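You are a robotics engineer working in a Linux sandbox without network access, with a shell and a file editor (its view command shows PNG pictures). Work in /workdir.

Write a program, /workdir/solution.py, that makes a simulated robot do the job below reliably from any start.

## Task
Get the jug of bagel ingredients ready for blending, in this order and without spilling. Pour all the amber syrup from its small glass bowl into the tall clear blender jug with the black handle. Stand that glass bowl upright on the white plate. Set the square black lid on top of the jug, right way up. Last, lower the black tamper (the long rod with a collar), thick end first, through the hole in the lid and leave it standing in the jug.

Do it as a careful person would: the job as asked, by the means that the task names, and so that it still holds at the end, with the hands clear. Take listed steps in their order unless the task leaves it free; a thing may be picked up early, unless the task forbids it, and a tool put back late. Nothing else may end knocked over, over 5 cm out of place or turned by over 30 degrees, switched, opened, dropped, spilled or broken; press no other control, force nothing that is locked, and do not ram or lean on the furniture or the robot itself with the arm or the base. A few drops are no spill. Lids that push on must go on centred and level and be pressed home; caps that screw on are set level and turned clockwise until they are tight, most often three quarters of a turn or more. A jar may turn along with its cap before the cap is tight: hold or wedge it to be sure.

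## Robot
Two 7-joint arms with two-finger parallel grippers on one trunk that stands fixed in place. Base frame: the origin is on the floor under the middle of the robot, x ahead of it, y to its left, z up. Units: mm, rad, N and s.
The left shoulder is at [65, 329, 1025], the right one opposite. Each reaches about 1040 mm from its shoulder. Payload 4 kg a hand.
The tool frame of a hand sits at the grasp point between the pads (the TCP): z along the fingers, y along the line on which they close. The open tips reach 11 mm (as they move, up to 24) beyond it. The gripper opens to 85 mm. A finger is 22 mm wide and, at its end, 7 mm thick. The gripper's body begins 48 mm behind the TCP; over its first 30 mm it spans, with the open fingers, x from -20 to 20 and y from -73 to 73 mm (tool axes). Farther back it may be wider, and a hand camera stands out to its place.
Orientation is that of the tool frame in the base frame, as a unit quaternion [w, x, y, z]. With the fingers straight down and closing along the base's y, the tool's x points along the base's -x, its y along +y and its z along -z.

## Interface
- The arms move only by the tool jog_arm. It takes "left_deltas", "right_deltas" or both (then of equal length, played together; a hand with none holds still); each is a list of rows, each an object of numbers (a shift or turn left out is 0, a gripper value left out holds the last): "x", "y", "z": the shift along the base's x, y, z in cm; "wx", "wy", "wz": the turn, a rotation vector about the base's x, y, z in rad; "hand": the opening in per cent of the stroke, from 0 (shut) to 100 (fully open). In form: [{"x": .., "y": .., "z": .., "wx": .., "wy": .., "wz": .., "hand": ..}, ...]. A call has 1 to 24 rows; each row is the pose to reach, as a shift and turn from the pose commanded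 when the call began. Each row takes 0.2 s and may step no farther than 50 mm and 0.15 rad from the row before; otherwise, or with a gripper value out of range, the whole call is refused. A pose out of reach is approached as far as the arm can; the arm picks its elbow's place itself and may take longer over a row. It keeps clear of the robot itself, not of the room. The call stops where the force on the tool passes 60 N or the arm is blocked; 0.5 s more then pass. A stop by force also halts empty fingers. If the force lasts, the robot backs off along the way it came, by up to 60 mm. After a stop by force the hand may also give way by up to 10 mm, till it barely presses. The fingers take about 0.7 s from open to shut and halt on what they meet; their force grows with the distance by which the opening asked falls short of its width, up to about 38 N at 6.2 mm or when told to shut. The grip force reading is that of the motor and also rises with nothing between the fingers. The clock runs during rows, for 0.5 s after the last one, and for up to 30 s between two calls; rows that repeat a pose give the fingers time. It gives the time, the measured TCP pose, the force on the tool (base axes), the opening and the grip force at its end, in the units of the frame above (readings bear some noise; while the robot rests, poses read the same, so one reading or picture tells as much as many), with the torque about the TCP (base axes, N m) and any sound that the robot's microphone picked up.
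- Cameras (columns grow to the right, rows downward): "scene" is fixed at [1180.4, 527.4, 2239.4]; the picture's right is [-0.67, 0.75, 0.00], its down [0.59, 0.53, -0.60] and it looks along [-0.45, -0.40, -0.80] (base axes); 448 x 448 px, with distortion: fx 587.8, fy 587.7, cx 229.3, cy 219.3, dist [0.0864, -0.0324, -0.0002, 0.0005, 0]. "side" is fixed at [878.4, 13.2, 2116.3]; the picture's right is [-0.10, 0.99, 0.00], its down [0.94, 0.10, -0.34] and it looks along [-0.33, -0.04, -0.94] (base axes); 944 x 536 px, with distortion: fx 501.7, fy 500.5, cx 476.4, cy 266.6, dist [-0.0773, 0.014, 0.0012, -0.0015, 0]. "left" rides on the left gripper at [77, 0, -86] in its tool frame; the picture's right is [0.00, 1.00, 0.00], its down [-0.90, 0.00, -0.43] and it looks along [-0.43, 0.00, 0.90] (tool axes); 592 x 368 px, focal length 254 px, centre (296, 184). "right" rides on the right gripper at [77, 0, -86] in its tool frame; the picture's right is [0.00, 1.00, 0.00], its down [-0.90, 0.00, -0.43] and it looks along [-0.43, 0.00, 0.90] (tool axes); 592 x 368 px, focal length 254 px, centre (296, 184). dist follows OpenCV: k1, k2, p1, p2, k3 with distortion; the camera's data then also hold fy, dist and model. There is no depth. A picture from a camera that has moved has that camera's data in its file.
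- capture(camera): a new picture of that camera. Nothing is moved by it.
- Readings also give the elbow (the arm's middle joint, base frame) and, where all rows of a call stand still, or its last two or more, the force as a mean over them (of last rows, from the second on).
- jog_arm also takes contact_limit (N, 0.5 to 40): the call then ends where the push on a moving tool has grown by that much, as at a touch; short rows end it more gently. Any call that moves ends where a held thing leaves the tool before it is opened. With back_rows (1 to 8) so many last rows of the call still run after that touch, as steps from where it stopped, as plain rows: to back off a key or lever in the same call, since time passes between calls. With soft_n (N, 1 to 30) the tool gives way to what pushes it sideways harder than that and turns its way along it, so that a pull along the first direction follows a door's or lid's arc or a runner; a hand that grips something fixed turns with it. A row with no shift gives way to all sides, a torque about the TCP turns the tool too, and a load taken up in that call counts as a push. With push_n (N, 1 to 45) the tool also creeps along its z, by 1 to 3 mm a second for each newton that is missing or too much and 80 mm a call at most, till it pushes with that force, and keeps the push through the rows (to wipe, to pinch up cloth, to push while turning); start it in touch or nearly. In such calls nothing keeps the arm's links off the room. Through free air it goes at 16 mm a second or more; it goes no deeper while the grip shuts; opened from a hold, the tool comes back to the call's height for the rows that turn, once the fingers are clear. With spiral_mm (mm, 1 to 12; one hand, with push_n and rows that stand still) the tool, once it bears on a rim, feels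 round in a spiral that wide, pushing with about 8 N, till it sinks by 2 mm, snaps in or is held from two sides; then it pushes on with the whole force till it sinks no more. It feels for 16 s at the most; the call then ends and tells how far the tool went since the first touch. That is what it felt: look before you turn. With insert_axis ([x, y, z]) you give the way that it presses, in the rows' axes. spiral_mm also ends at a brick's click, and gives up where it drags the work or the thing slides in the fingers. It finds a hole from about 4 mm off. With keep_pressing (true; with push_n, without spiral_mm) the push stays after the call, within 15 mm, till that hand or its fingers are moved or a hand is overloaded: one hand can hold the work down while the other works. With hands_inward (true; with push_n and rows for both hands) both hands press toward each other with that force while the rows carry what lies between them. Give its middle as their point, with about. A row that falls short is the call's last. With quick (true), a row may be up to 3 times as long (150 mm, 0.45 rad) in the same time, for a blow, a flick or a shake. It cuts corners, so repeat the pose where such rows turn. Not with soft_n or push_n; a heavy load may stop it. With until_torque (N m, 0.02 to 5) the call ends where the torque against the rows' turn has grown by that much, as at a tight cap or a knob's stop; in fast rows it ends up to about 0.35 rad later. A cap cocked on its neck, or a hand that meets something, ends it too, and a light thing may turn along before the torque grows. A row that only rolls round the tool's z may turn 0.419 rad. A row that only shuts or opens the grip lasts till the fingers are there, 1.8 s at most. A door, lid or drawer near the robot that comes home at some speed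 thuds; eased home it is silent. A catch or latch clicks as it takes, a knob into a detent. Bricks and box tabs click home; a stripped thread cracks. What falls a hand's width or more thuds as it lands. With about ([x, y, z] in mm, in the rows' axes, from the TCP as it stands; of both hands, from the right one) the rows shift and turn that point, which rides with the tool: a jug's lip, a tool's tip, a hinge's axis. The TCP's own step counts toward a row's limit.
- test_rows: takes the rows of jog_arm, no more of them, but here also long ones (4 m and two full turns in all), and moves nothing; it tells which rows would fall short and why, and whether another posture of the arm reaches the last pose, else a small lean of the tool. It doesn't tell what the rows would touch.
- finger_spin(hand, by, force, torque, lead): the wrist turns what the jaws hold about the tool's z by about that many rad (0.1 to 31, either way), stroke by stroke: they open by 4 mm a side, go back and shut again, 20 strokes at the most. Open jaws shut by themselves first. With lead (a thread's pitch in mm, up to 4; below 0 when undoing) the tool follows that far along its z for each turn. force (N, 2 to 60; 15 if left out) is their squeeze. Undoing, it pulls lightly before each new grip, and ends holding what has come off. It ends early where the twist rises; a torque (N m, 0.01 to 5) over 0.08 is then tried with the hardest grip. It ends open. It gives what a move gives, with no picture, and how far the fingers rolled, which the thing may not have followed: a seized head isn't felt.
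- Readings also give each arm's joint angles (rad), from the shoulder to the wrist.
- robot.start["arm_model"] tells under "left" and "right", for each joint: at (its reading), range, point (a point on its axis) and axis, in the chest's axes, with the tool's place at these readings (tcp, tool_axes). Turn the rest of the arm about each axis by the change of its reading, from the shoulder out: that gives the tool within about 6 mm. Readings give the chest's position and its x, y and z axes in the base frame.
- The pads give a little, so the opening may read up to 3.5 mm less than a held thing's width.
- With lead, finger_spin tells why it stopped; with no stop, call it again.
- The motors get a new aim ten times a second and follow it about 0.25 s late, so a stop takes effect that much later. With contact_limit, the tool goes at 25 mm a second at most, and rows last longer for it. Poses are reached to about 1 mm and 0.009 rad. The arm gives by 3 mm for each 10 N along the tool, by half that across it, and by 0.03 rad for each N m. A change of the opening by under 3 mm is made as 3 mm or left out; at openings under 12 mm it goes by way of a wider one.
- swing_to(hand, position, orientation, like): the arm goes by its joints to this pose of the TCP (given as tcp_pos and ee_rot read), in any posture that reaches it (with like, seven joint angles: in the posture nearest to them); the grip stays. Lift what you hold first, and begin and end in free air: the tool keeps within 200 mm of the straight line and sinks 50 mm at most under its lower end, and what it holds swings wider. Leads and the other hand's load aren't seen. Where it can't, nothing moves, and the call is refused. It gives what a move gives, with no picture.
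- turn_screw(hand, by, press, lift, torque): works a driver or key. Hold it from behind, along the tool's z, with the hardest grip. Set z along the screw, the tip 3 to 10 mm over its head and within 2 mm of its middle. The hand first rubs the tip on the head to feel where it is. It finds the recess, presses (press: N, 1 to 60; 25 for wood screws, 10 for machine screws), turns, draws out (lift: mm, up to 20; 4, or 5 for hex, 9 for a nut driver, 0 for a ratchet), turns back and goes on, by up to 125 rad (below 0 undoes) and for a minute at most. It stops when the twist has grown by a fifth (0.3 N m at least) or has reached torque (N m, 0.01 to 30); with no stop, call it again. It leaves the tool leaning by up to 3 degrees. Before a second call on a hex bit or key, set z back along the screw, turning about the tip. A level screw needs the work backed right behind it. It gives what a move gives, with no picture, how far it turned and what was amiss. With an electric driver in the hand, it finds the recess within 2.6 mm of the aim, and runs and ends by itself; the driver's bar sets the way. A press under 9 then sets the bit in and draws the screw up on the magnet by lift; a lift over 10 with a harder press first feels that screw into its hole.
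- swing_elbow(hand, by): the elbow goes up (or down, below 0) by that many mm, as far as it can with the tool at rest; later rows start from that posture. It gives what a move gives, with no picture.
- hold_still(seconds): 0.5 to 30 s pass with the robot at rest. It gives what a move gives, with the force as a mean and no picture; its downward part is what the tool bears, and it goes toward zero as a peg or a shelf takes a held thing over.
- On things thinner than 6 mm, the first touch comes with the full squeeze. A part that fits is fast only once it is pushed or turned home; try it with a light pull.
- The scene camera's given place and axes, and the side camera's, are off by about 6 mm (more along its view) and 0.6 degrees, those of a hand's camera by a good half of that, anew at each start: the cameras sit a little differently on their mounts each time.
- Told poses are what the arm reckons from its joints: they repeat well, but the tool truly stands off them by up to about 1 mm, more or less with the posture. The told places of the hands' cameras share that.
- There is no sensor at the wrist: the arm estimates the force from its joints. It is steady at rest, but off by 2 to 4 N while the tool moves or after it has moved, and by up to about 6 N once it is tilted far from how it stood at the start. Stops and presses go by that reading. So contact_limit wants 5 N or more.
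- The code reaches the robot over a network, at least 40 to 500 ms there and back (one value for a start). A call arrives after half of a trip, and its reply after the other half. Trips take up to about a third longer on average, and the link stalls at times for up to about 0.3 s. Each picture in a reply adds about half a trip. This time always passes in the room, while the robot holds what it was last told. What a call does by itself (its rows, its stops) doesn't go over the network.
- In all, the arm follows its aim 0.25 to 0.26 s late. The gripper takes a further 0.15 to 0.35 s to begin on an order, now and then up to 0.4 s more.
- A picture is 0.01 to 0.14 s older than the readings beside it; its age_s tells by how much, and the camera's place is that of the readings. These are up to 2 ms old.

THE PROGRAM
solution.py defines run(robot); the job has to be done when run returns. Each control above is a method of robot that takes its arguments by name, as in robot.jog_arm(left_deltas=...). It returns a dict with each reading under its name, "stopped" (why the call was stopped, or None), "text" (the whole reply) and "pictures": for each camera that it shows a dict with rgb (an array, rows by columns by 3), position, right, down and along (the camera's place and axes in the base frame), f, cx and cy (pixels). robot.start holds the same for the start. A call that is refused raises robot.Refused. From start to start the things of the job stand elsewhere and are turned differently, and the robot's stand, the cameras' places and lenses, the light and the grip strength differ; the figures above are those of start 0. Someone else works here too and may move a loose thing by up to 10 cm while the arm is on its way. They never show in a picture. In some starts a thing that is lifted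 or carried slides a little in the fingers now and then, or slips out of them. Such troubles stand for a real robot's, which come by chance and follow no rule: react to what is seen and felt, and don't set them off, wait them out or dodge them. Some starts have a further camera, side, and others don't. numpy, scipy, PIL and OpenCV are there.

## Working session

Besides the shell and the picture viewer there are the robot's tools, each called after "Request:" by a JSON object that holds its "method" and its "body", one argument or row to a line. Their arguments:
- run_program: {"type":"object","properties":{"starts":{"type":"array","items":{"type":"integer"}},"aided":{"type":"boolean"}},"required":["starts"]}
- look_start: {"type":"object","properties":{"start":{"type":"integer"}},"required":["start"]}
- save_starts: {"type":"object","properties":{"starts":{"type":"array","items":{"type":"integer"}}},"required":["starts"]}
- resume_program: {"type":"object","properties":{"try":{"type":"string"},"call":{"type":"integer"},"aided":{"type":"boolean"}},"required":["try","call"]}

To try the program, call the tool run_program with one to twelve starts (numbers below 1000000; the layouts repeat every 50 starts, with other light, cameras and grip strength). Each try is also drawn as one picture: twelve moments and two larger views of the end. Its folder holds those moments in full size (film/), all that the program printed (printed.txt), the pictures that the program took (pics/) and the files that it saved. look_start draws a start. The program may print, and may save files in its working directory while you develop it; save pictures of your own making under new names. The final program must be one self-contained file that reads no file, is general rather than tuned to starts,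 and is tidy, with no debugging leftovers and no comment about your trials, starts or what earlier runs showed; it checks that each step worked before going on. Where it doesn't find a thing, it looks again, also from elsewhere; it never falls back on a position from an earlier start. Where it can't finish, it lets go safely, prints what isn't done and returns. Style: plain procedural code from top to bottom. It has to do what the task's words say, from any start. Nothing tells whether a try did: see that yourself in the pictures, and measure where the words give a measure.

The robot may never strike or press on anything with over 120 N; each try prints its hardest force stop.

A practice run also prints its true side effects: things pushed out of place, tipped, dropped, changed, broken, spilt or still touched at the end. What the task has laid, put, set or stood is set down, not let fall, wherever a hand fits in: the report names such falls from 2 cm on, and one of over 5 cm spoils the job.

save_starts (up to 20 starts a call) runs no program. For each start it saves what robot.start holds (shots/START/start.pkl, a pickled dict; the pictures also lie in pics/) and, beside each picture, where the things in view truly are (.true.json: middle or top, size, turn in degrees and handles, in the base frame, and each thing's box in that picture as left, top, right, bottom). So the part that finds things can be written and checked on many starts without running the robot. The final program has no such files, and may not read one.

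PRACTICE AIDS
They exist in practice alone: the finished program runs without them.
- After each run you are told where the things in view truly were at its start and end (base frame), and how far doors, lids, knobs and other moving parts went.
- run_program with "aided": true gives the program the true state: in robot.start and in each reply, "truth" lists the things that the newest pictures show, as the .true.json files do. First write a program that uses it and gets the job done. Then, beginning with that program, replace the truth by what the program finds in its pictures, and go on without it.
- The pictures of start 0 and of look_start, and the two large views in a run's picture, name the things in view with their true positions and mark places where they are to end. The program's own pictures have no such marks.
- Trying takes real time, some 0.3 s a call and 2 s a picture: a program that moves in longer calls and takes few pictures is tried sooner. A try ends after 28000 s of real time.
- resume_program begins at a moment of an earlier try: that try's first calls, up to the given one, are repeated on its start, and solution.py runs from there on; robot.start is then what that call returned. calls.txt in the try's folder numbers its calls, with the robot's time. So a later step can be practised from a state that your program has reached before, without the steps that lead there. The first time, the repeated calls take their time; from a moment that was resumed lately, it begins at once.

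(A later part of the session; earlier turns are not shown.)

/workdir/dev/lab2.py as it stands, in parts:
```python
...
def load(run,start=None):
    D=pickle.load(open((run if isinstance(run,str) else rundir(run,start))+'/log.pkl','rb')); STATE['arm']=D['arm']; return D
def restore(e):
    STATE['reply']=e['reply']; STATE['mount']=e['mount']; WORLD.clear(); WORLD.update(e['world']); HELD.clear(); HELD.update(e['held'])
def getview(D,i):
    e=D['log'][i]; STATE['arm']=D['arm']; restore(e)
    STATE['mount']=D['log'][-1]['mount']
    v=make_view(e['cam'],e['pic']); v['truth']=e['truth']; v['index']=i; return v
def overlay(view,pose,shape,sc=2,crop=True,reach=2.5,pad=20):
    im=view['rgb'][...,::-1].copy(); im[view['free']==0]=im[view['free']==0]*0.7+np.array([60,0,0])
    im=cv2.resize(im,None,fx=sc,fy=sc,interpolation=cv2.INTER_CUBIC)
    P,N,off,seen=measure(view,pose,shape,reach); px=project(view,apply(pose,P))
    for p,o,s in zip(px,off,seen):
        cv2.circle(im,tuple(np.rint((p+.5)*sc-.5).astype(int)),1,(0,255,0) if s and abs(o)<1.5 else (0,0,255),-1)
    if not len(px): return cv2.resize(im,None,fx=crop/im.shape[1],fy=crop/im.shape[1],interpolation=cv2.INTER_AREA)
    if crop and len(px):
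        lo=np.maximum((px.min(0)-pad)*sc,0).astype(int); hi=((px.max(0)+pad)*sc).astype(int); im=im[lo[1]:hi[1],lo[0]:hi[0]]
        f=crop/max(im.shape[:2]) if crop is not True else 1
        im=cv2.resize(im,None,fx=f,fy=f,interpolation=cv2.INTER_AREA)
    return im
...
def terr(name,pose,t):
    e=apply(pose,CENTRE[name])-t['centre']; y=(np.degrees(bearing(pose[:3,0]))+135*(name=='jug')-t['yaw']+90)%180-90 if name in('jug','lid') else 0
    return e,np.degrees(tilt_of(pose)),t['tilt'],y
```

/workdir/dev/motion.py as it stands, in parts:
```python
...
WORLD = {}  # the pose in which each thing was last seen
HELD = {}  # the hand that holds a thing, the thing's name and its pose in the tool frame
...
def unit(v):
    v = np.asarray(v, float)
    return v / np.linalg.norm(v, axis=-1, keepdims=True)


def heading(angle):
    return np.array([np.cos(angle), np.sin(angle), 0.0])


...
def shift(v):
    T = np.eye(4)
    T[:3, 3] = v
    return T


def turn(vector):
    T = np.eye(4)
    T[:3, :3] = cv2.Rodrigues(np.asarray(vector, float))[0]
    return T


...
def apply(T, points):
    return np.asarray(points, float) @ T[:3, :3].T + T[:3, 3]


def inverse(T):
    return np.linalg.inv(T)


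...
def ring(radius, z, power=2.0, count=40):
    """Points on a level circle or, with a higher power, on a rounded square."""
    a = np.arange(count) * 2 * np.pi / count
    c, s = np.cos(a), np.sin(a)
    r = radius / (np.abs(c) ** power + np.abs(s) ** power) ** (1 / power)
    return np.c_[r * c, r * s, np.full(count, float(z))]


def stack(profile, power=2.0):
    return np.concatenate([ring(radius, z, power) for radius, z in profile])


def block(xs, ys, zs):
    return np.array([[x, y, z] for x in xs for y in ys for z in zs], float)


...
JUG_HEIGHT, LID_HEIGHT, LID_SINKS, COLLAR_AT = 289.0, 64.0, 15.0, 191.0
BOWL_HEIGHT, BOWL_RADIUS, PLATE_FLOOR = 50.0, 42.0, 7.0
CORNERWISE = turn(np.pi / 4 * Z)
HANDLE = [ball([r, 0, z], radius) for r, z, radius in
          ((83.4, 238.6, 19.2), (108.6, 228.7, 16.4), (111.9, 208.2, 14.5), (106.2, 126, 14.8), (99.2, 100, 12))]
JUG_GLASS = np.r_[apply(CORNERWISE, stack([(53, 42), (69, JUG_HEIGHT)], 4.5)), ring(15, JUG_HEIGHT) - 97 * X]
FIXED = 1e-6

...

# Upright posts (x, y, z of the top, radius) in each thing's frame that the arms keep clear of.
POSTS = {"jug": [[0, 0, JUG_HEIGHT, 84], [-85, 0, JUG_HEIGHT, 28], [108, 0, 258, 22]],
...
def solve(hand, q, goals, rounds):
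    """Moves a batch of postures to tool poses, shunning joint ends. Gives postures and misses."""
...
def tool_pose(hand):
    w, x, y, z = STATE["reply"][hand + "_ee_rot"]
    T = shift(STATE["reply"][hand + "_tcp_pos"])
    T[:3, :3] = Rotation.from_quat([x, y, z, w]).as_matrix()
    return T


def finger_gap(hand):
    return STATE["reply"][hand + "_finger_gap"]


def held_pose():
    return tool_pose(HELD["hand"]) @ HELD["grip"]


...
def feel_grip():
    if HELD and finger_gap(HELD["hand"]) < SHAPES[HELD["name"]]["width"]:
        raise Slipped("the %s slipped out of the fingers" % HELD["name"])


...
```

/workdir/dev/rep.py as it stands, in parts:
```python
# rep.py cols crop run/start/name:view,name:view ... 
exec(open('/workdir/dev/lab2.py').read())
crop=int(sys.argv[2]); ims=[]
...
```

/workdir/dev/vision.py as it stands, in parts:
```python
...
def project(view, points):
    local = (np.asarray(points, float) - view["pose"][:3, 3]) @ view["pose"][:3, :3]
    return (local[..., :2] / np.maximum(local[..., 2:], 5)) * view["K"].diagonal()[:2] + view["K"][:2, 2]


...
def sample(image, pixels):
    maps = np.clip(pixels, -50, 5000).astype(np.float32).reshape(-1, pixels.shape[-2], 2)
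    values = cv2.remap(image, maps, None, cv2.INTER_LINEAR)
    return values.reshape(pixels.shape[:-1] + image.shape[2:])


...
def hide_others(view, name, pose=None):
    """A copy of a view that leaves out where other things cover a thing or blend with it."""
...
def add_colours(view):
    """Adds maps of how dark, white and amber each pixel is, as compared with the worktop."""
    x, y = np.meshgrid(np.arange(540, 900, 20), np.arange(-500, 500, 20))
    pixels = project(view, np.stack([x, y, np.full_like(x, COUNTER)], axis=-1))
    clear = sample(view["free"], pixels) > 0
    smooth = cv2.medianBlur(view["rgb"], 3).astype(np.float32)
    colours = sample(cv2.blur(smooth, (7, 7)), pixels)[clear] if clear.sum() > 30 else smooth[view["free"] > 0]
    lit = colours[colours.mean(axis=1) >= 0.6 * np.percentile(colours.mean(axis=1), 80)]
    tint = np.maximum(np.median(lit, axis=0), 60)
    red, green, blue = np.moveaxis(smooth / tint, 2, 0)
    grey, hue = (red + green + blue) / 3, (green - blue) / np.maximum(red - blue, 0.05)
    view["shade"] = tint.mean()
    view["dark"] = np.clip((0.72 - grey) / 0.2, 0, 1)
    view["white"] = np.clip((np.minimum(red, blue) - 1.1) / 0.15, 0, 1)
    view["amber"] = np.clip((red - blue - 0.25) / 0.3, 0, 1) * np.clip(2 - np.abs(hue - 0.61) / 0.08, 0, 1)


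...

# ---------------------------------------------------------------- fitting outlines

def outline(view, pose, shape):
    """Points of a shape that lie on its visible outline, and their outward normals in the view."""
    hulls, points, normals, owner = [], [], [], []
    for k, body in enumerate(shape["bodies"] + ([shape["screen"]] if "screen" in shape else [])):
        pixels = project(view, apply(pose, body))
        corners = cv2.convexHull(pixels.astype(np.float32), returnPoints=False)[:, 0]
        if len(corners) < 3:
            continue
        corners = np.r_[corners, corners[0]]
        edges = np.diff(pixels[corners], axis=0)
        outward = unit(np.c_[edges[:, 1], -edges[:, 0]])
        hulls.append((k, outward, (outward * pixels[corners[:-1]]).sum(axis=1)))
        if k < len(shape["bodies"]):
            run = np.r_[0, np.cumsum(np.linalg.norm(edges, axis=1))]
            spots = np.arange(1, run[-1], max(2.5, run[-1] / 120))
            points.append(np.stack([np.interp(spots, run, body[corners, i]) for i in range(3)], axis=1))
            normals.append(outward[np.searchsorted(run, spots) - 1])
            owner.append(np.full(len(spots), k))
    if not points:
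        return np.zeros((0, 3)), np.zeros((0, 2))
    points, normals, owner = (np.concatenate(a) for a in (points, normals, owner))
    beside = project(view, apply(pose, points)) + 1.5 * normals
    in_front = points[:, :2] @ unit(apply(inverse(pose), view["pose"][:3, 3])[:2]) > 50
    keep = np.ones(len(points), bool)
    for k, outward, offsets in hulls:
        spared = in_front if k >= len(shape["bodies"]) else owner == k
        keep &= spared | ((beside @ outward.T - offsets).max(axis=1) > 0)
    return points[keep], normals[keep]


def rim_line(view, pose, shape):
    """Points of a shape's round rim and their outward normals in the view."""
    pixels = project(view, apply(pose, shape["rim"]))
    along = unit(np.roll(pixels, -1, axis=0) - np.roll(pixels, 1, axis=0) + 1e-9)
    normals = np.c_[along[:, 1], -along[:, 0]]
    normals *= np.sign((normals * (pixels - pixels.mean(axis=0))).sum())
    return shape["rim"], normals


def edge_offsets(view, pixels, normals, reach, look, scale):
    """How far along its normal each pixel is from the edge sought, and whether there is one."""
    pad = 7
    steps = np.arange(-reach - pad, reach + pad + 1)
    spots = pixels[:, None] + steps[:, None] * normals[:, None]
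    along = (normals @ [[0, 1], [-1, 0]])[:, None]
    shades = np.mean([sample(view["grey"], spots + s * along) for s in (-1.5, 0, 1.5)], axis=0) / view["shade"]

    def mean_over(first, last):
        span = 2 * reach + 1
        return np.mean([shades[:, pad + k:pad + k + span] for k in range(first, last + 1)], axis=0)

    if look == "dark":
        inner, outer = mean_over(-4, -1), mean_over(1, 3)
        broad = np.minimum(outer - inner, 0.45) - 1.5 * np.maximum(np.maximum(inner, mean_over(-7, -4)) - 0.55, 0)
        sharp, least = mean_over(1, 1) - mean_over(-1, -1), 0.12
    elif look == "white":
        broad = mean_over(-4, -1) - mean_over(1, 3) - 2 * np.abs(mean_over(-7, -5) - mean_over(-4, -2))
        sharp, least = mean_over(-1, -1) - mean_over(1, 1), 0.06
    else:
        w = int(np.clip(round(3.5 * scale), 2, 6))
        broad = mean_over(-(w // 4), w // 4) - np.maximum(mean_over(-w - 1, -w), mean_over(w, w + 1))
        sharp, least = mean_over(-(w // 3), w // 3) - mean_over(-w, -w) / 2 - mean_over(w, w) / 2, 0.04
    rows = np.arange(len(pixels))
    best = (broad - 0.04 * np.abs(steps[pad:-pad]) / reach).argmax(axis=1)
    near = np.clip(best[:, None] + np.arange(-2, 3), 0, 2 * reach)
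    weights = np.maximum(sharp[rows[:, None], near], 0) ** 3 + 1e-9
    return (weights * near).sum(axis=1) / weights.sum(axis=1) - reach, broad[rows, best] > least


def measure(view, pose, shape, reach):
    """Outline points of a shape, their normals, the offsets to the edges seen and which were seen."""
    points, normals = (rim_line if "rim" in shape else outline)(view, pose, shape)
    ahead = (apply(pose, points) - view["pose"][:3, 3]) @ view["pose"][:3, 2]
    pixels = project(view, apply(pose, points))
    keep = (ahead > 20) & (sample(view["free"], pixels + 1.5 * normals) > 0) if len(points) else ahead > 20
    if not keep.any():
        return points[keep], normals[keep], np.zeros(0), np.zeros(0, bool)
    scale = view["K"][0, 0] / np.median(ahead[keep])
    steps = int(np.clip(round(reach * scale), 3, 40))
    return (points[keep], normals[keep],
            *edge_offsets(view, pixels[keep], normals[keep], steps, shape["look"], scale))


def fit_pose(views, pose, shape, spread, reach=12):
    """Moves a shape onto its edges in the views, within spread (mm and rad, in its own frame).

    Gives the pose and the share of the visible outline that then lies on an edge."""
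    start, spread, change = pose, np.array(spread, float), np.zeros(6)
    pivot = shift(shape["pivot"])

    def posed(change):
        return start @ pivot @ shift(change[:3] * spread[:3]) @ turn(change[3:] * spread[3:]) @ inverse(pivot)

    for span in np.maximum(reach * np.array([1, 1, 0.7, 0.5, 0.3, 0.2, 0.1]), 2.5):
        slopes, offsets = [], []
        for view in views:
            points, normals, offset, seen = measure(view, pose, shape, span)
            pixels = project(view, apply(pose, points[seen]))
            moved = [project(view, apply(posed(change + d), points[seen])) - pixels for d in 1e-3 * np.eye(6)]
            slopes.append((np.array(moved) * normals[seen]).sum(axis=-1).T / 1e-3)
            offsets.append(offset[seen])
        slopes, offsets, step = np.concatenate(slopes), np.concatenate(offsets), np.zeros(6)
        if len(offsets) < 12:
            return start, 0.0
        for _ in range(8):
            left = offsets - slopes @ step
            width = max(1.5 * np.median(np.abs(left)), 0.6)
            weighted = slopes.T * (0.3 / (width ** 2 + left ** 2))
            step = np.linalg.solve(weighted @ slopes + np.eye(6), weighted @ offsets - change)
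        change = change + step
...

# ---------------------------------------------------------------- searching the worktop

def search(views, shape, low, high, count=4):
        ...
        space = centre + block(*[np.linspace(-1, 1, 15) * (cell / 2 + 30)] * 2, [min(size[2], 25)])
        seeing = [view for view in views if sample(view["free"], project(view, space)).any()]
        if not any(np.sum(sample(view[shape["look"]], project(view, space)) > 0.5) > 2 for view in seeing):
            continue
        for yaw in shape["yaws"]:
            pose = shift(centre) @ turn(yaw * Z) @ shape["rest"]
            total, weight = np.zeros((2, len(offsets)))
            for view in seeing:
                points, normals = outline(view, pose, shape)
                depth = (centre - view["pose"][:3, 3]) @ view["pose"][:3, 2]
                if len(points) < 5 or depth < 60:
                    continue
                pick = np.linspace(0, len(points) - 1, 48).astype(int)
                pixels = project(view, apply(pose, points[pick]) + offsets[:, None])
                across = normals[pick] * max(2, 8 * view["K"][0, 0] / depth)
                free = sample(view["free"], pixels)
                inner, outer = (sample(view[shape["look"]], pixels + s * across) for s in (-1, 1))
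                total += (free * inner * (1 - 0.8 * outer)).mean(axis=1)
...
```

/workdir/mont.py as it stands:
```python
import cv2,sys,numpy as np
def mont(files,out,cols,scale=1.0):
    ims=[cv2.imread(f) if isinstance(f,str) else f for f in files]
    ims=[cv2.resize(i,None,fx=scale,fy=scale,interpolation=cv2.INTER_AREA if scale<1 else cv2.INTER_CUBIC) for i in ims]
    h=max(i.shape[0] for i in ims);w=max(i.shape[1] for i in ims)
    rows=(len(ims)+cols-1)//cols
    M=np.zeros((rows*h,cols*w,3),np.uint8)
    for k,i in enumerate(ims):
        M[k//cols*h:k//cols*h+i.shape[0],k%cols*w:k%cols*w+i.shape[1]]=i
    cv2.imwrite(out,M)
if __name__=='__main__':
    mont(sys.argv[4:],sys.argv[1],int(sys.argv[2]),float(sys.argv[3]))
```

```bash
cd /workdir; python - <<'EOF'
s=open('dev/vision.py').read()
a=s.index('# ---------------------------------------------------------------- fitting outlines')
b=s.index('def rim_line')
s=s[:a]+'''# ---------------------------------------------------------------- fitting outlines

def outline(view, pose, shape, screens):
    """Points of a shape that lie on its outline, unless behind a screen, and their outward normals in the view."""
    hulls, points, normals, owner = [], [], [], []
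    for k, body in enumerate(shape["bodies"] + screens):
        pixels = project(view, apply(pose, body))
        corners = cv2.convexHull(pixels.astype(np.float32), returnPoints=False)[:, 0]
        if len(corners) < 3:
            continue
        corners = np.r_[corners, corners[0]]
        edges = np.diff(pixels[corners], axis=0)
        outward = unit(np.c_[edges[:, 1], -edges[:, 0]])
        hulls.append((k, outward, (outward * pixels[corners[:-1]]).sum(axis=1)))
        if k < len(shape["bodies"]):
            run = np.r_[0, np.cumsum(np.linalg.norm(edges, axis=1))]
            spots = np.arange(1, run[-1], max(2.5, run[-1] / 120))
            points.append(np.stack([np.interp(spots, run, body[corners, i]) for i in range(3)], axis=1))
            normals.append(outward[np.searchsorted(run, spots) - 1])
            owner.append(np.full(len(spots), k))
    if not points:
        return np.zeros((0, 3)), np.zeros((0, 2))
    points, normals, owner = (np.concatenate(a) for a in (points, normals, owner))
    beside = project(view, apply(pose, points)) + 1.5 * normals
    eye = apply(inverse(pose), view["pose"][:3, 3])
    in_front = (points[:, :2] @ unit(eye[:2]) > 50) & (points[:, 2] > shape.get("sunk", -1))
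    keep = np.ones(len(points), bool)
    if "glare" in shape and unit(eye - shape["glare"] * Z)[2] < 0.55:
        keep = points[:, 2] < shape["glare"]
    for k, outward, offsets in hulls:
        spared = in_front if k >= len(shape["bodies"]) else owner == k
        keep &= spared | ((beside @ outward.T - offsets).max(axis=1) > 0)
    return points[keep], normals[keep]


'''+s[b:]
a=s.index('def measure(')
b=s.index('# ---------------------------------------------------------------- searching')
s=s[:a]+'''def measure(view, pose, shape, reach):
    """Outline points of a shape, their normals, the offsets to the edges seen (else NaN) and their noise in pixels."""
    if "rim" in shape:
        points, normals = rim_line(view, pose, shape)
    else:
        points, normals = outline(view, pose, shape, shape.get("glass", []))
    ahead = (apply(pose, points) - view["pose"][:3, 3]) @ view["pose"][:3, 2]
    pixels = project(view, apply(pose, points))
    keep = (ahead > 20) & (sample(view["free"], pixels + 1.5 * normals) > 0) if len(points) else ahead > 20
    if not keep.any():
        return points[keep], normals[keep], np.zeros(0), np.zeros(0)
    scales = view["K"][0, 0] / ahead[keep]
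    scale = np.median(scales)
    steps = int(np.clip(round(reach * scale), 3, 50))
    offsets = edge_offsets(view, pixels[keep], normals[keep], steps, shape["look"], scale)
    return points[keep], normals[keep], offsets, np.hypot(0.55, 0.4 * scales)


def fit_pose(views, start, shape, frame, spread, reach):
    """Moves a shape onto its edges in the views, by about spread (mm and rad) along and about the axes of a frame.

    Gives the pose and the share of the visible outline that then lies on an edge."""
    spread, change, within = np.array(spread, float), np.zeros(6), inverse(frame) @ start

    def posed(change):
        return frame @ shift(change[:3] * spread[:3]) @ turn(change[3:] * spread[3:]) @ within

    for span in np.maximum(reach * np.array([1, 1, 0.7, 0.5, 0.3, 0.2]), 2.5):
        slopes, misses, worths, pose = [], [], [], posed(change)
        for view in views:
            points, normals, offsets, noise = measure(view, pose, shape, span)
            seen = np.isfinite(offsets)
            pixels = project(view, apply(pose, points[seen]))
            moved = [project(view, apply(posed(change + d), points[seen])) - pixels for d in 1e-3 * np.eye(6)]
            slopes.append(((np.array(moved) * normals[seen]).sum(axis=-1) / noise[seen]).T / 1e-3)
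            misses.append((offsets / noise)[seen])
            worths.append(np.full(seen.sum(), 30 / max(seen.sum(), 60)))
        slopes, misses, worths = (np.concatenate(a) for a in (slopes, misses, worths))
        if len(misses) < 12:
            return start, 0.0
        step = np.zeros(6)
        for _ in range(8):
            left = misses - slopes @ step
            weighted = slopes.T * worths / (max(1.5 * np.median(np.abs(left)), 1) ** 2 + left ** 2)
            step = np.linalg.solve(weighted @ slopes + np.eye(6), weighted @ misses - change)
        change = change + step
    pose = posed(change)
    hits = np.concatenate([np.abs(offsets) < 2.5 * noise
                           for _, _, offsets, noise in (measure(view, pose, shape, 2.5) for view in views)])
    return pose, hits.sum() / max(len(hits), 40)


'''+s[b:]
s=s.replace('''    """How far along its normal each pixel is from the edge sought, and whether there is one."""''','''    """How far along its normal each pixel is from the edge sought; NaN where there is none."""''')
s=s.replace('''    return (weights * near).sum(axis=1) / weights.sum(axis=1) - reach, broad[rows, best] > least''','''    return np.where(broad[rows, best] > least, (weights * near).sum(axis=1) / weights.sum(axis=1) - reach, np.nan)''')
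s=s.replace('points, normals = outline(view, pose, shape)\n                depth','points, normals = outline(view, pose, shape, shape.get("filling", []))\n                depth')
open('dev/vision.py','w').write(s)

s=open('dev/motion.py').read()
a=s.index('FIXED = 1e-6'); b=s.index('# Upright posts')
s=s[:a]+'''
# Each thing in its own frame. bodies: convex parts that make its outline. filling and glass: what hides and
# what blurs its far parts. glare: the height from which it shines at a low sight. look: its colour. rest and
# yaws: its poses on the worktop. balls: its bulk. width: its thickness where it is gripped.
SHAPES = {
    "jug": {
        "bodies": [apply(CORNERWISE, stack([(57.6, 0), (57.5, 28), (50.3, 41)], 6.2))]
        + [np.r_[a, b] for a, b in zip(HANDLE, HANDLE[1:])],
        "filling": [apply(CORNERWISE, stack([(53, 44), (60, 140), (62, 200)], 4.5))], "glass": [JUG_GLASS],
        "look": "dark", "rest": np.eye(4), "yaws": np.radians(np.arange(0, 360, 12))},
    "lid": {
        "bodies": [stack([(66.9, 25), (64.2, 59), (60.9, LID_HEIGHT)], 4.1), stack([(56.9, 0), (57.4, 25)], 3.9)]
        + [block((s * a, s * 85.5), (-26.5, 26.5), (z, 54)) for s in (1, -1) for a, z in ((60, 48), (79.6, 24))],
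        "glare": 53, "look": "dark", "rest": np.eye(4), "yaws": np.radians(np.arange(0, 180, 15)),
        "balls": np.c_[np.r_[block((-33, 33), (-33, 33), [34]), block((-55, 55), [0], [34])], np.full(6, 38)],
        "width": 38.7},
    "tamper": {
        "bodies": [stack([(7.9, 0), (14.2, 6), (17.4, 15), (19.6, COLLAR_AT)]),
                   stack([(39.6, COLLAR_AT), (39.6, 195.6)]), stack([(12.7, 195.6), (14.6, 260)]),
                   stack([(14.6, 260), (16.3, 279.4), (13.5, 290), (8.4, 295)])],
        "look": "dark", "rest": shift(34 * Z) @ turn((np.pi / 2 - 0.124) * Y) @ shift(-147.5 * Z),
        "yaws": np.radians(np.arange(0, 360, 10)),
        "balls": np.c_[block([0], [0], (18, 55, 95, 135, 193, 275)), (20, 20, 22, 22, 40, 20)], "width": 28},
    "bowl": {
        "bodies": [stack([(22, 4), (30, 16)])], "rim": ring(40.5, BOWL_HEIGHT - 1, count=72),
        "look": "amber", "rest": np.eye(4), "yaws": [0], "balls": np.array([[0, 0, 38, 46]]), "width": 6},
    "plate": {"bodies": [stack([(99, 19)])], "look": "white", "rest": np.eye(4), "yaws": [0]},
}

'''+s[b:]
s=s.replace('''finger_gap(HELD["hand"]) < SHAPES[HELD["name"]]["width"]:''','''finger_gap(HELD["hand"]) < 0.42 * SHAPES[HELD["name"]]["width"]:''')
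open('dev/motion.py','w').write(s)

s=open('dev/lab2.py').read()
s=s.replace("P,N,off,seen=measure(view,pose,shape,reach)","P,N,off,noise=measure(view,pose,shape,reach)").replace("zip(px,off,seen)","zip(px,off,noise)").replace("if s and abs(o)<1.5","if abs(o)<2.5*s")
open('dev/lab2.py','w').write(s)
EOF
cat > dev/t6.py <<'EOF'
exec(open('/workdir/dev/lab2.py').read())
GR=[5,1,5,0.025,0.15,0.025]
def squashed(name):
    sh=SHAPES[name]; k=min(finger_gap(HELD['hand'])/sh['width'],1); S=inverse(HELD['grip'])@np.diag([1,k,1,1])@HELD['grip']
    return dict(sh,bodies=[apply(S,b) for b in sh['bodies']]) if name=='lid' else sh
name=sys.argv[1]; ims=[]
for run,st in [(11,1)]+[(12,s) for s in (0,2,3,4,5,6,7,8)]:
    D=load(run,st); g0=None; seen=set(); out=[]
    for r in D['reports']:
        if r['kind']!='loose' or r['name']!=name or r['held'].get('name')!=name: continue
        V=[getview(D,i) for i in r['views']]; restore(r)
        if g0 is None: g0=r['held']['grip']
        HELD['grip']=g0; P=held_pose(); t=V[0]['truth'][name]
        V=[hide_others(v,name,P) for v in V]; sh=squashed(name)
        e0=terr(name,P,t)
        T,share=fit_pose(V,P,sh,tool_pose(HELD['hand']),GR,10); e=terr(name,T,t)
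        out.append('   %s gap %.0f before %s t%.0f y%.0f -> %s t%.0f/%d y%.0f sh %.2f'%(r['views'],finger_gap(HELD['hand']),e0[0].round(0),e0[1],e0[3],e[0].round(1),e[1],e[2],e[3],share))
        if '%d:%d'%(st,r['views'][0]) in sys.argv: ims+=[overlay(v,T,sh,2,450) for v in V]
    print(st); print('\n'.join(out[:int(sys.argv[2])]))
if ims: mont(ims,'/workdir/v/a.png',3)
EOF
python dev/t6.py lid 3
```

```text
1
   [25, 26] gap 27 before [-1.  1.  1.] t0 y0 -> [0.  1.8 1.1] t2/0 y-0 sh 0.93
   [27, 28] gap 39 before [-0.  1. -0.] t6 y0 -> [-0.4  0.5  1.6] t6/6 y-0 sh 0.89
   [29, 30] gap 39 before [-0.  1. -0.] t1 y0 -> [-0.1  1.1  0.6] t2/1 y0 sh 0.91
0
   [23, 24] gap 39 before [-2.  1.  5.] t0 y1 -> [-0.2 -0.   1.3] t2/2 y-0 sh 0.99
   [25, 26] gap 39 before [-3.  1.  5.] t2 y-0 -> [-0.4  0.4  1.6] t1/0 y-1 sh 0.97
2
   [26, 27] gap 28 before [-1. -1. -0.] t0 y-0 -> [ 0.7 -1.1  0.1] t1/0 y0 sh 0.95
   [28, 29] gap 39 before [-1. -1.  0.] t13 y0 -> [ 0.2 -0.6  0.2] t12/13 y1 sh 0.96
   [30, 31] gap 39 before [-1. -1. -1.] t1 y-0 -> [ 0.1 -1.1 -0.4] t0/1 y0 sh 0.95
3

4

5
   [23, 24] gap 26 before [-1. -2.  2.] t0 y0 -> [-0.2 -2.5  0.6] t1/0 y1 sh 0.95
   [26, 27] gap 26 before [-1. -1.  1.] t0 y0 -> [ 1.5  2.1 -3.3] t1/0 y1 sh 0.65
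   [28, 29] gap 39 before [-0. -2.  1.] t6 y-0 -> [-0.  -0.5  0.7] t6/6 y-0 sh 0.99
6

7
   [23, 24] gap 26 before [-1. -1.  1.] t0 y-0 -> [-0.4 -1.   0.2] t1/0 y0 sh 0.94
   [26, 27] gap 26 before [-1. -1.  0.] t0 y0 -> [-0.4 -1.4  0.5] t1/0 y1 sh 0.94
   [29, 30] gap 26 before [-1. -1.  1.] t0 y0 -> [-0.4 -1.5  0.7] t0/0 y1 sh 0.94
8
   [25, 26] gap 38 before [-2. -2.  4.] t0 y0 -> [-0.7  0.1  0.4] t3/3 y1 sh 0.98
   [27, 28] gap 39 before [-1. -1.  5.] t3 y-0 -> [ 0.4 -0.4  0.8] t1/0 y0 sh 0.97
```

```bash
cd /workdir; python dev/t6.py bowl 6 | cut -c1-110 | awk '{printf "%s", ($0 ~ /^[0-9]/ ? "\n" $0 : " |" $1 substr($0, index($0,"->")+2))}' | sed 's/  */ /g; s/ y0//g'; echo; python dev/t6.py tamper 4 0:31 1:36 8:37 | sed 's/  */ /g; s/ y0//g'
```

```text
1 |[10] [-311.9 178.2 67.2] t1/0 sh 1.00 |[12] [ 0.1 -1.4 1.3] t9/9 sh 0.90 |[16] [-309.9 -61.5 114.3] t2/0 sh 0.81 |[17] [-309.9 -61.4 114.6] t2/0 sh 0.79 |[18] [-309.4 -63. 57.8] t2/0 sh 0.47
0 |[10] [0.1 0.2 0.1] t1/0 sh 1.00 |[12] [ 0.8 -0.4 -1.2] t8/7 sh 0.65 |[16] [ 0.2 -0.4 0. ] t2/0 sh 0.80 |[17] [ 1.2 -0. -2.1] t6/2 sh 0.72 |[18] [ 3. -4.7 0.1] t5/2 sh 0.59
2 |[10] [-0.1 0. 1.2] t1/0 sh 1.00 |[15] [ 1. 0.3 -0.2] t8/8 sh 0.82 |[19] [-0.1 0.7 1. ] t1/1 sh 0.95 |[20] [-0.4 0.9 1.1] t1/0 sh 0.98 |[21] [ 3.5 -4. 1.7] t8/1 sh 0.48
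3 |[10] [ 0.3 -0.3 -1.5] t1/1 sh 1.00
4 |[10] [-1.3 -0.1 0.6] t2/0 sh 1.00 |[12] [ 0.8 -0.2 -1.1] t8/7 sh 0.65 |[16] [ 0.8 -0.7 -2.1] t1/1 sh 0.81 |[17] [ 0.4 -0.5 -1. ] t1/1 sh 0.80 |[18] [ 4.1 -3.6 1.3] t7/1 sh 0.44
5 |[10] [-0.4 -0.3 -0.9] t1/0 sh 1.00 |[12] [ 0. -0.2 -1. ] t9/8 sh 0.82 |[16] [ 0.1 1. -2.1] t9/1 sh 0.62 |[17] [ 1.7 0.8 -3. ] t5/1 sh 0.60 |[18] [-1. 5.4 0.7] t1/2 sh 0.57
6 |[10] [0.1 0. 1.7] t1/1 sh 1.00 |[18] [0.6 0.4 0.6] t8/8 sh 0.70 |[23] [ 0.7 0.4 -0.1] t8/8 sh 0.70
7 |[10] [-0.5 -0.7 1. ] t1/0 sh 1.00 |[12] [ 0.8 0. -1. ] t7/8 sh 0.90 |[16] [-0.1 -0.3 0.6] t2/4 sh 0.79 |[17] [-0.1 0. 0.7] t3/1 sh 0.79 |[18] [-0.4 -0.2 0.4] t2/1 sh 0.62
8 |[10] [-0.4 -0.9 0.1] t1/0 sh 1.00 |[12] [ 0.1 -0.8 -1.7] t8/8 sh 0.80 |[16] [-0.7 -0.9 -0.1] t6/7 sh 0.85 |[17] [ 0.2 -1. 0.1] t3/1 sh 0.78 |[18] [ 0.6 -1.5 0.2] t2/1 sh 0.44
1
 [35] gap 29 before [-2. -1. 2.] t83 -> [-2.7 0.2 3.9] t84/83 sh 0.95
 [36] gap 29 before [-2. 1. 1.] t3 -> [-1.5 0.3 1.8] t3/4 sh 0.18
 [38, 39] gap 29 before [-2. -1. 1.] t4 -> [-0.1 -0.4 0.2] t5/4 sh 0.90
 [41, 42] gap 29 before [-2. -1. 2.] t1 -> [ 0.5 -0.9 0.5] t0/1 sh 0.91
0
 [31] gap 28 before [-1. -0. 1.] t83 -> [-0.7 -0.3 3.8] t84/83 sh 0.99
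 [32] gap 28 before [-9. 1. -3.] t2 -> [-9.4 0.8 -0.8] t2/5 sh 0.87
2
 [36] gap 28 before [-1. 2. 1.] t83 -> [ 1.3 1.7 -1.3] t82/83 sh 0.95
 [37] gap 28 before [-1. 1. -0.] t2 -> [0.4 0.1 0. ] t2/1 sh 0.16
 [39, 40] gap 28 before [-1. 0. -1.] t1 -> [ 0.6 0.2 -1.1] t1/1 sh 0.92
 [42, 43] gap 28 before [-1. 0. -1.] t1 -> [ 1.2 0.6 -1. ] t1/1 sh 0.91
3

4

5
 [36] gap 29 before [-1. -1. 1.] t83 -> [ 0.1 -1.4 0.3] t83/83 sh 1.00
 [37] gap 29 before [-2. 0. 0.] t1 -> [ 0.2 -0.9 1.9] t1/1 sh 0.17
 [41, 42] gap 29 before [-1. 0. 1.] t1 -> [-4.1 0.3 0.3] t1/1 sh 0.81
 [43, 44] gap 29 before [-2. -0. 0.] t1 -> [-4.2 0. -0.3] t0/1 sh 0.83
6

7
 [46] gap 28 before [ 0. -0. 0.] t83 -> [ 0.8 -0.2 -1.7] t82/83 sh 0.98
 [47] gap 28 before [-0. 0. -1.] t0 -> [ 2.5 -2.1 0.5] t1/0 sh 0.18
 [49, 50] gap 28 before [ 0. 1. -3.] t1 -> [ 0.7 -0.2 -0.8] t0/1 sh 0.92
 [52, 53] gap 28 before [-0. 2. -3.] t1 -> [ 0.6 0.7 -0.9] t0/0 sh 0.91
8
 [33] gap 28 before [0. 2. 0.] t83 -> [0.6 1.8 1.3] t83/83 sh 1.00
 [34] gap 28 before [ 0. 1. -2.] t4 -> [-3.3 3.5 -1.2] t3/5 sh 0.71
 [38, 39] gap 28 before [ 0. 1. -1.] t4 -> [-1.5 1.4 -0.2] t4/5 sh 0.82
 [41, 42] gap 28 before [-1. 1. -2.] t4 -> [-0.8 -0.2 -0.2] t5/5 sh 0.89
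```

```bash
cd /workdir; python - <<'EOF'
exec(open('/workdir/dev/lab2.py').read())
for run,st in [(11,1),(12,7),(12,5)]:
    D=load(run,st); o={'left':[],'right':[]}
    for i,e in enumerate(D['log']):
        if e['cam'] in o:
            v=getview(D,i); g=v['rgb'][345:365,60:110].mean() ; o[e['cam']].append('%d:%.0f/%.0f'%(i,v['shade'],v['rgb'].mean()))
    for k in o: print(st,k,' '.join(o[k]))
EOF
```

```text
1 left 0:154/149 1:162/134 2:156/136 3:168/148 8:177/155 9:168/148 10:166/145 12:169/142 15:196/156 16:159/137 17:168/144 18:154/135 19:175/150 24:171/163 25:156/140 27:157/140 29:148/133 31:151/142 37:148/141 38:148/141 40:154/147 41:155/148 43:167/159 45:158/146
1 right 4:150/148 5:163/130 6:154/145 7:163/140 11:158/121 13:164/124 14:164/125 20:169/147 21:168/142 22:156/137 23:145/125 26:168/129 28:146/105 30:169/120 32:176/144 33:171/139 34:153/125 35:173/128 36:60/132 39:150/112 42:165/117 44:162/115 46:170/125
7 left 0:137/128 1:129/107 2:137/124 3:152/136 8:140/123 9:140/125 10:145/127 12:139/116 15:165/127 16:154/138 17:134/120 18:144/129 19:134/118 22:114/112 23:144/131 25:129/117 26:123/112 28:130/118 29:123/112 31:137/125 32:132/120 34:132/121 35:128/116 37:142/129 38:124/113 40:133/122 42:121/115 48:138/132 49:138/132 51:138/131 52:141/134 54:138/131 56:139/129
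7 right 4:174/153 5:157/122 6:156/130 7:146/118 11:152/113 13:141/105 14:153/114 20:152/107 21:140/92 24:165/123 27:152/114 30:154/115 33:156/116 36:158/118 39:160/111 41:154/108 43:156/122 44:155/124 45:148/121 46:156/112 47:60/116 50:141/102 53:151/111 55:146/104 57:139/100
5 left 0:199/181 1:188/155 2:191/169 3:180/158 8:190/157 9:178/151 10:199/169 12:194/168 15:203/158 16:202/178 17:202/177 18:187/168 19:184/161 22:175/163 23:178/161 25:168/152 26:169/153 28:178/161 30:174/158 32:174/162 38:197/179 39:182/161 41:195/172 43:194/171 45:198/174 47:179/156
5 right 4:165/159 5:173/145 6:168/143 7:167/138 11:158/126 13:165/130 14:182/144 20:177/153 21:187/151 24:171/128 27:189/134 29:179/123 31:180/124 33:192/149 34:174/141 35:161/132 36:177/131 37:60/132 40:60/129 42:160/114 44:168/120 46:171/122 48:172/128
```

```bash
cd /workdir; python - <<'EOF'
s=open('dev/vision.py').read()
a=s.index('    clear = sample(view["free"], pixels) > 0'); b=s.index('    red, green, blue = np.moveaxis')
s=s[:a]+'''    smooth = cv2.medianBlur(view["rgb"], 3).astype(np.float32)
    blurred = cv2.blur(smooth, (7, 7))
    lit = view["free"] & (blurred.mean(axis=2) >= 0.6 * np.percentile(view["grey"], 75))
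    colours = sample(blurred, pixels)[sample(lit, pixels) > 0]
    tint = np.maximum(np.median(colours if len(colours) > 30 else blurred[lit > 0], axis=0), 60)
'''+s[b:]
open('dev/vision.py','w').write(s)
EOF
python - <<'EOF'
exec(open('/workdir/dev/lab2.py').read())
ims=[]
for run,st,vs in ((12,0,(10,12,16,18,19)),(12,5,(10,12,16,18,19)),(12,7,(10,12,16,18,19))):
    D=load(run,st); g0=[r for r in D['reports'] if r['kind']=='loose' and r['name']=='bowl'][0]
    grip=inverse(g0['reply'] and (restore(g0) or tool_pose('left')))@g0['pose']
    for i in vs:
        v=getview(D,i); P=tool_pose('left')@grip if i<19 else shift(np.array(v['truth']['bowl']['centre'])-25*Z)
        # unroll: radial strip at rim height
        a=np.linspace(0,2*np.pi,240); r=np.linspace(30,51,63)
        pts=np.stack([r[:,None]*np.cos(a),r[:,None]*np.sin(a),np.full((63,240),49.)],-1)
        px=project(v,apply(P,pts)); im=sample(v['rgb'],px)[...,::-1].copy(); im[31,::6]=(0,0,255)
        ims.append(np.pad(im,((2,2),(2,2),(0,0))))
M=[ims[k*5+j] for j in range(5) for k in range(3)]
mont(M,'v/a.png',3,2.0)
EOF
```

```text
(no output)
```

View /workdir/v/a.png

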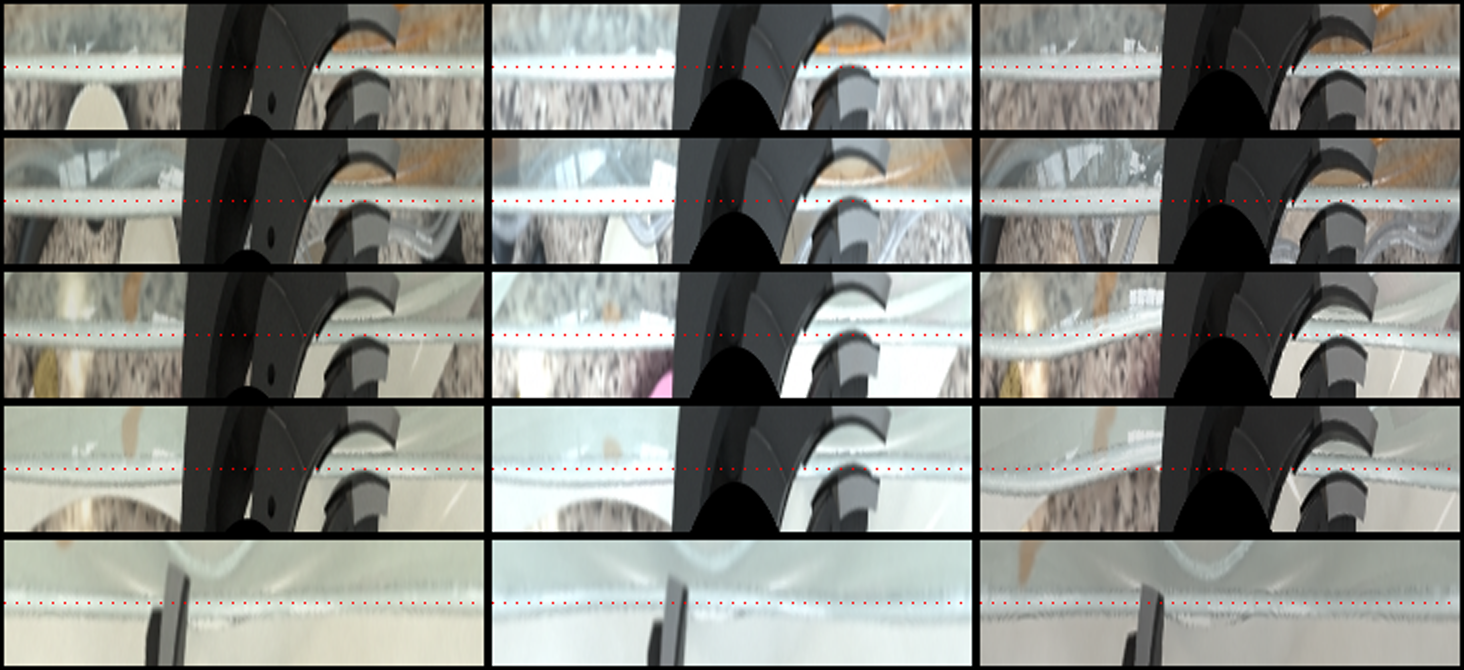

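```bash
cd /workdir; python - <<'EOF'
s=open('dev/vision.py').read()
a=s.index('def edge_offsets'); b=s.index('def measure(')
s=s[:a]+'''def edge_offsets(view, pixels, normals, reach, look, scale):
    """How far along its normal each pixel is from the edge sought; NaN where there is none."""
    pad = 12
    steps = np.arange(-reach - pad, reach + pad + 1)
    spots = pixels[:, None] + steps[:, None] * normals[:, None]
    along = (normals @ [[0, 1], [-1, 0]])[:, None]
    shades = np.mean([sample(view["grey"], spots + s * along) for s in (-1.5, 0, 1.5)], axis=0) / view["shade"]

    def over(first, last, how=np.mean):
        return how([shades[:, pad + k:pad + k + 2 * reach + 1] for k in range(first, last + 1)], axis=0)

    if look == "dark":
        inner, outer = over(-4, -1), over(1, 3)
        broad = np.minimum(outer - inner, 0.45) - 1.5 * np.maximum(np.maximum(inner, over(-7, -4)) - 0.55, 0)
        sharp, least = over(1, 1) - over(-1, -1), 0.12
    elif look == "white":
        broad = over(-4, -1) - over(1, 3) - 2 * np.abs(over(-7, -5) - over(-4, -2))
        sharp, least = over(-1, -1) - over(1, 1), 0.06
    else:
        core, near, far = np.clip(np.rint(scale * np.array([1.1, 2.1, 3.2])), [0, 2, 3], pad).astype(int)
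        flanks = np.maximum(over(-far, -near, np.min), over(near, far, np.min))
        broad = (over(-core, core) + over(-core, core, np.min)) / 2 - flanks
        sharp, least = over(-core, core) - over(-far, -near) / 2 - over(near, far) / 2, 0.015
    rows = np.arange(len(pixels))
    best = (broad - least / 3 * np.abs(steps[pad:-pad]) / reach).argmax(axis=1)
    around = np.clip(best[:, None] + np.arange(-2, 3), 0, 2 * reach)
    weights = np.maximum(sharp[rows[:, None], around], 0) ** 3 + 1e-12
    return np.where(broad[rows, best] > least, (weights * around).sum(axis=1) / weights.sum(axis=1) - reach, np.nan)


'''+s[b:]
open('dev/vision.py','w').write(s)
EOF
cat > dev/t7.py <<'EOF'
exec(open('/workdir/dev/lab2.py').read())
GR=[5,1,5,0.025,0.15,0.025]; sh=SHAPES['bowl']; rng=np.random.default_rng(0)
for run,st in [(12,s) for s in (0,2,4,5,7,8)]:
    D=load(run,st); g0=None; out=[]
    for r in D['reports']:
        if r['kind']!='loose' or r['name']!='bowl': continue
        V=[getview(D,i) for i in r['views']]; restore(r); first=g0 is None
        if first: g0=r['held']['grip']
        HELD['grip']=g0; P=held_pose(); t=V[0]['truth']['bowl']; F=tool_pose('left')
        V=[hide_others(v,'bowl',P) for v in V]; o=''
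        for reach in (3,10):
            T,share=fit_pose(V,P,sh,F,GR,reach); e=terr('bowl',T,t); o+=' %.1f t%.0f/%d %.2f'%(np.linalg.norm(e[0]),e[1],e[2],share)
        if first: g0=inverse(F)@T
        Tw,sw=fit_pose(V,F@turn(0.35*Y)@g0,sh,F,GR,3)
        out.append('%d:%s w%.2f'%(r['views'][0],o,sw)); last=r['views'][0]
    v=getview(D,last+1); t=v['truth']['bowl']; P=shift(np.array(t['centre'])-25*Z)
    o=''
    for d in (0,6,12,40):
        T,share=fit_pose([v],shift(d*heading(rng.uniform(0,7)))@P,sh,P,[8,8,1,1e-6,1e-6,1e-6],10); o+=' %.1f %.2f'%(np.linalg.norm(T[:3,3]-P[:3,3]),share)
    print(st,' |'.join(out),'|| stand',o)
EOF
python dev/t7.py
```

```text
0 10: 0.4 t1/0 1.00 0.3 t1/0 1.00 w0.49 |12: 0.8 t7/7 0.70 0.8 t7/7 0.70 w0.33 |16: 0.7 t0/0 0.95 1.8 t2/0 0.90 w0.38 |17: 0.6 t3/2 0.93 0.6 t2/2 0.93 w0.38 |18: 0.8 t2/2 0.83 0.8 t2/2 0.83 w0.56 || stand  0.9 0.71 0.9 0.71 0.9 0.69 38.5 0.18
2 10: 1.3 t1/0 1.00 1.3 t1/0 1.00 w1.00 |15: 1.3 t8/8 0.82 1.3 t8/8 0.82 w0.38 |19: 1.3 t1/1 0.98 1.5 t1/1 0.95 w0.49 |20: 1.4 t1/0 0.98 1.5 t1/0 0.98 w0.43 |21: 0.7 t2/1 0.93 0.7 t2/1 0.93 w0.68 || stand  0.6 0.74 0.6 0.74 0.6 0.74 35.0 0.21
4 10: 1.4 t1/0 1.00 1.4 t1/0 1.00 w1.00 |12: 1.6 t8/7 0.65 1.6 t8/7 0.65 w0.42 |16: 1.3 t1/1 0.98 1.4 t1/1 0.98 w0.45 |17: 0.8 t0/1 0.98 0.8 t1/1 0.98 w0.43 |18: 3.7 t3/1 0.88 2.1 t1/1 0.93 w0.40 || stand  0.9 0.84 0.9 0.84 0.9 0.84 37.8 0.17
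5 10: 1.0 t1/0 1.00 1.0 t1/0 1.00 w1.00 |12: 0.7 t8/8 0.85 0.6 t8/8 0.82 w0.82 |16: 0.9 t3/1 0.72 1.7 t0/1 0.72 w0.30 |17: 0.4 t1/1 0.72 0.4 t1/1 0.75 w0.50 |18: 0.6 t2/2 0.75 0.6 t2/2 0.75 w0.42 || stand  1.3 0.65 1.3 0.65 1.4 0.65 48.8 0.20
7 10: 1.4 t1/0 1.00 1.4 t1/0 1.00 w0.49 |12: 0.4 t7/8 0.88 0.4 t7/8 0.88 w0.57 |16: 1.3 t3/4 1.00 1.2 t3/4 1.00 w0.98 |17: 1.0 t2/1 1.00 0.9 t2/1 0.98 w0.60 |18: 0.5 t1/1 1.00 0.5 t1/1 1.00 w0.44 || stand  0.5 0.83 0.5 0.83 0.5 0.83 45.5 0.11
8 10: 1.1 t0/0 0.97 1.1 t0/0 0.97 w0.41 |12: 1.2 t8/8 0.80 1.2 t8/8 0.80 w0.50 |16: 1.3 t6/7 0.95 1.3 t6/7 0.97 w0.46 |17: 1.5 t1/1 0.97 1.3 t1/1 0.97 w0.95 |18: 1.4 t2/1 0.97 1.4 t2/1 0.97 w0.60 || stand  1.1 0.90 1.1 0.90 1.1 0.90 33.5 0.06
```

```bash
cd /workdir; cat > dev/t8.py <<'EOF'
exec(open('/workdir/dev/lab2.py').read())
F=1e-6; REST=[15,15,F,F,F,0.2]; rng=np.random.default_rng(0)
def truepose(n,t):
    c=np.array(t['centre']); yaw=np.radians(t['yaw'])
    if n=='jug': yaw-=np.radians(135); c=c-25*heading(yaw)
    if n=='tamper': return shift([c[0],c[1],910])@turn(-1.55*Z)@SHAPES[n]['rest']
    return shift([c[0],c[1],910])@turn(yaw*Z)
name=sys.argv[1]; sh=SHAPES[name]; allE=[]
for run,st in [(11,1)]+[(12,s) for s in (0,2,3,4,5,6,7,8)]:
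    D=load(run,st); out=[]; last=None
    for r in D['reports']:
        if r['kind']=='loose' or r['name']!=name: continue
        V=[getview(D,i) for i in r['views']]; restore(r); t=V[-1]['truth'].get(name) or D['log'][8]['truth'][name]
        key=np.round(V[0]['pose'][:3,3]/15).tolist()+[len(V)]
        if key==last or abs(t['centre'][0])>950: continue
        last=key; P=truepose(name,t); WORLD['jug']=truepose('jug',D['log'][11]['truth']['jug']) if st!=1 else WORLD['jug']
        V=[hide_others(v,name,P) for v in V]; G=shift(3*heading(rng.uniform(0,7)))@P
        T,share=fit_pose(V,G,sh,shift((G@inverse(sh['rest']))[:3,3]),REST,12); e=terr(name,T,t)
        d=(T[:3,3]-P[:3,3]) if name!='tamper' else e[0]; allE.append([*d[:2],e[3],share])
        out.append('%s %.1f,%.1f y%.1f %.2f'%(r['views'][0],d[0],d[1],e[3],share))
    print(st,' | '.join(out[:8]))
E=np.array(allE); print(E.mean(0),E.std(0),np.percentile(E[:,3],[0,5,25]))
EOF
python dev/t8.py jug; for n in lid tamper bowl plate; do python dev/t8.py $n | tail -1; done
```

```text
[ 0.14 -0.32 -0.07  0.95] [0.56 0.64 0.36 0.03] [0.88 0.9  0.93]
[0.47 1.26 0.   0.89] [0.69 0.93 0.   0.06] [0.77 0.79 0.85]
[ 0.26 -0.4   0.    0.99] [0.59 0.43 0.   0.02] [0.91 0.97 1.  ]
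[ 0.16 -1.51  0.    0.86] [1.09 1.09 0.   0.11] [0.61 0.63 0.79]Traceback (most recent call last):
  File "/workdir/dev/t8.py", line 16, in <module>
    last=key; P=truepose(name,t); WORLD['jug']=truepose('jug',D['log'][11]['truth']['jug']) if st!=1 else WORLD['jug']
                                                                                                          ~~~~~^^^^^^^
KeyError: 'jug'
```

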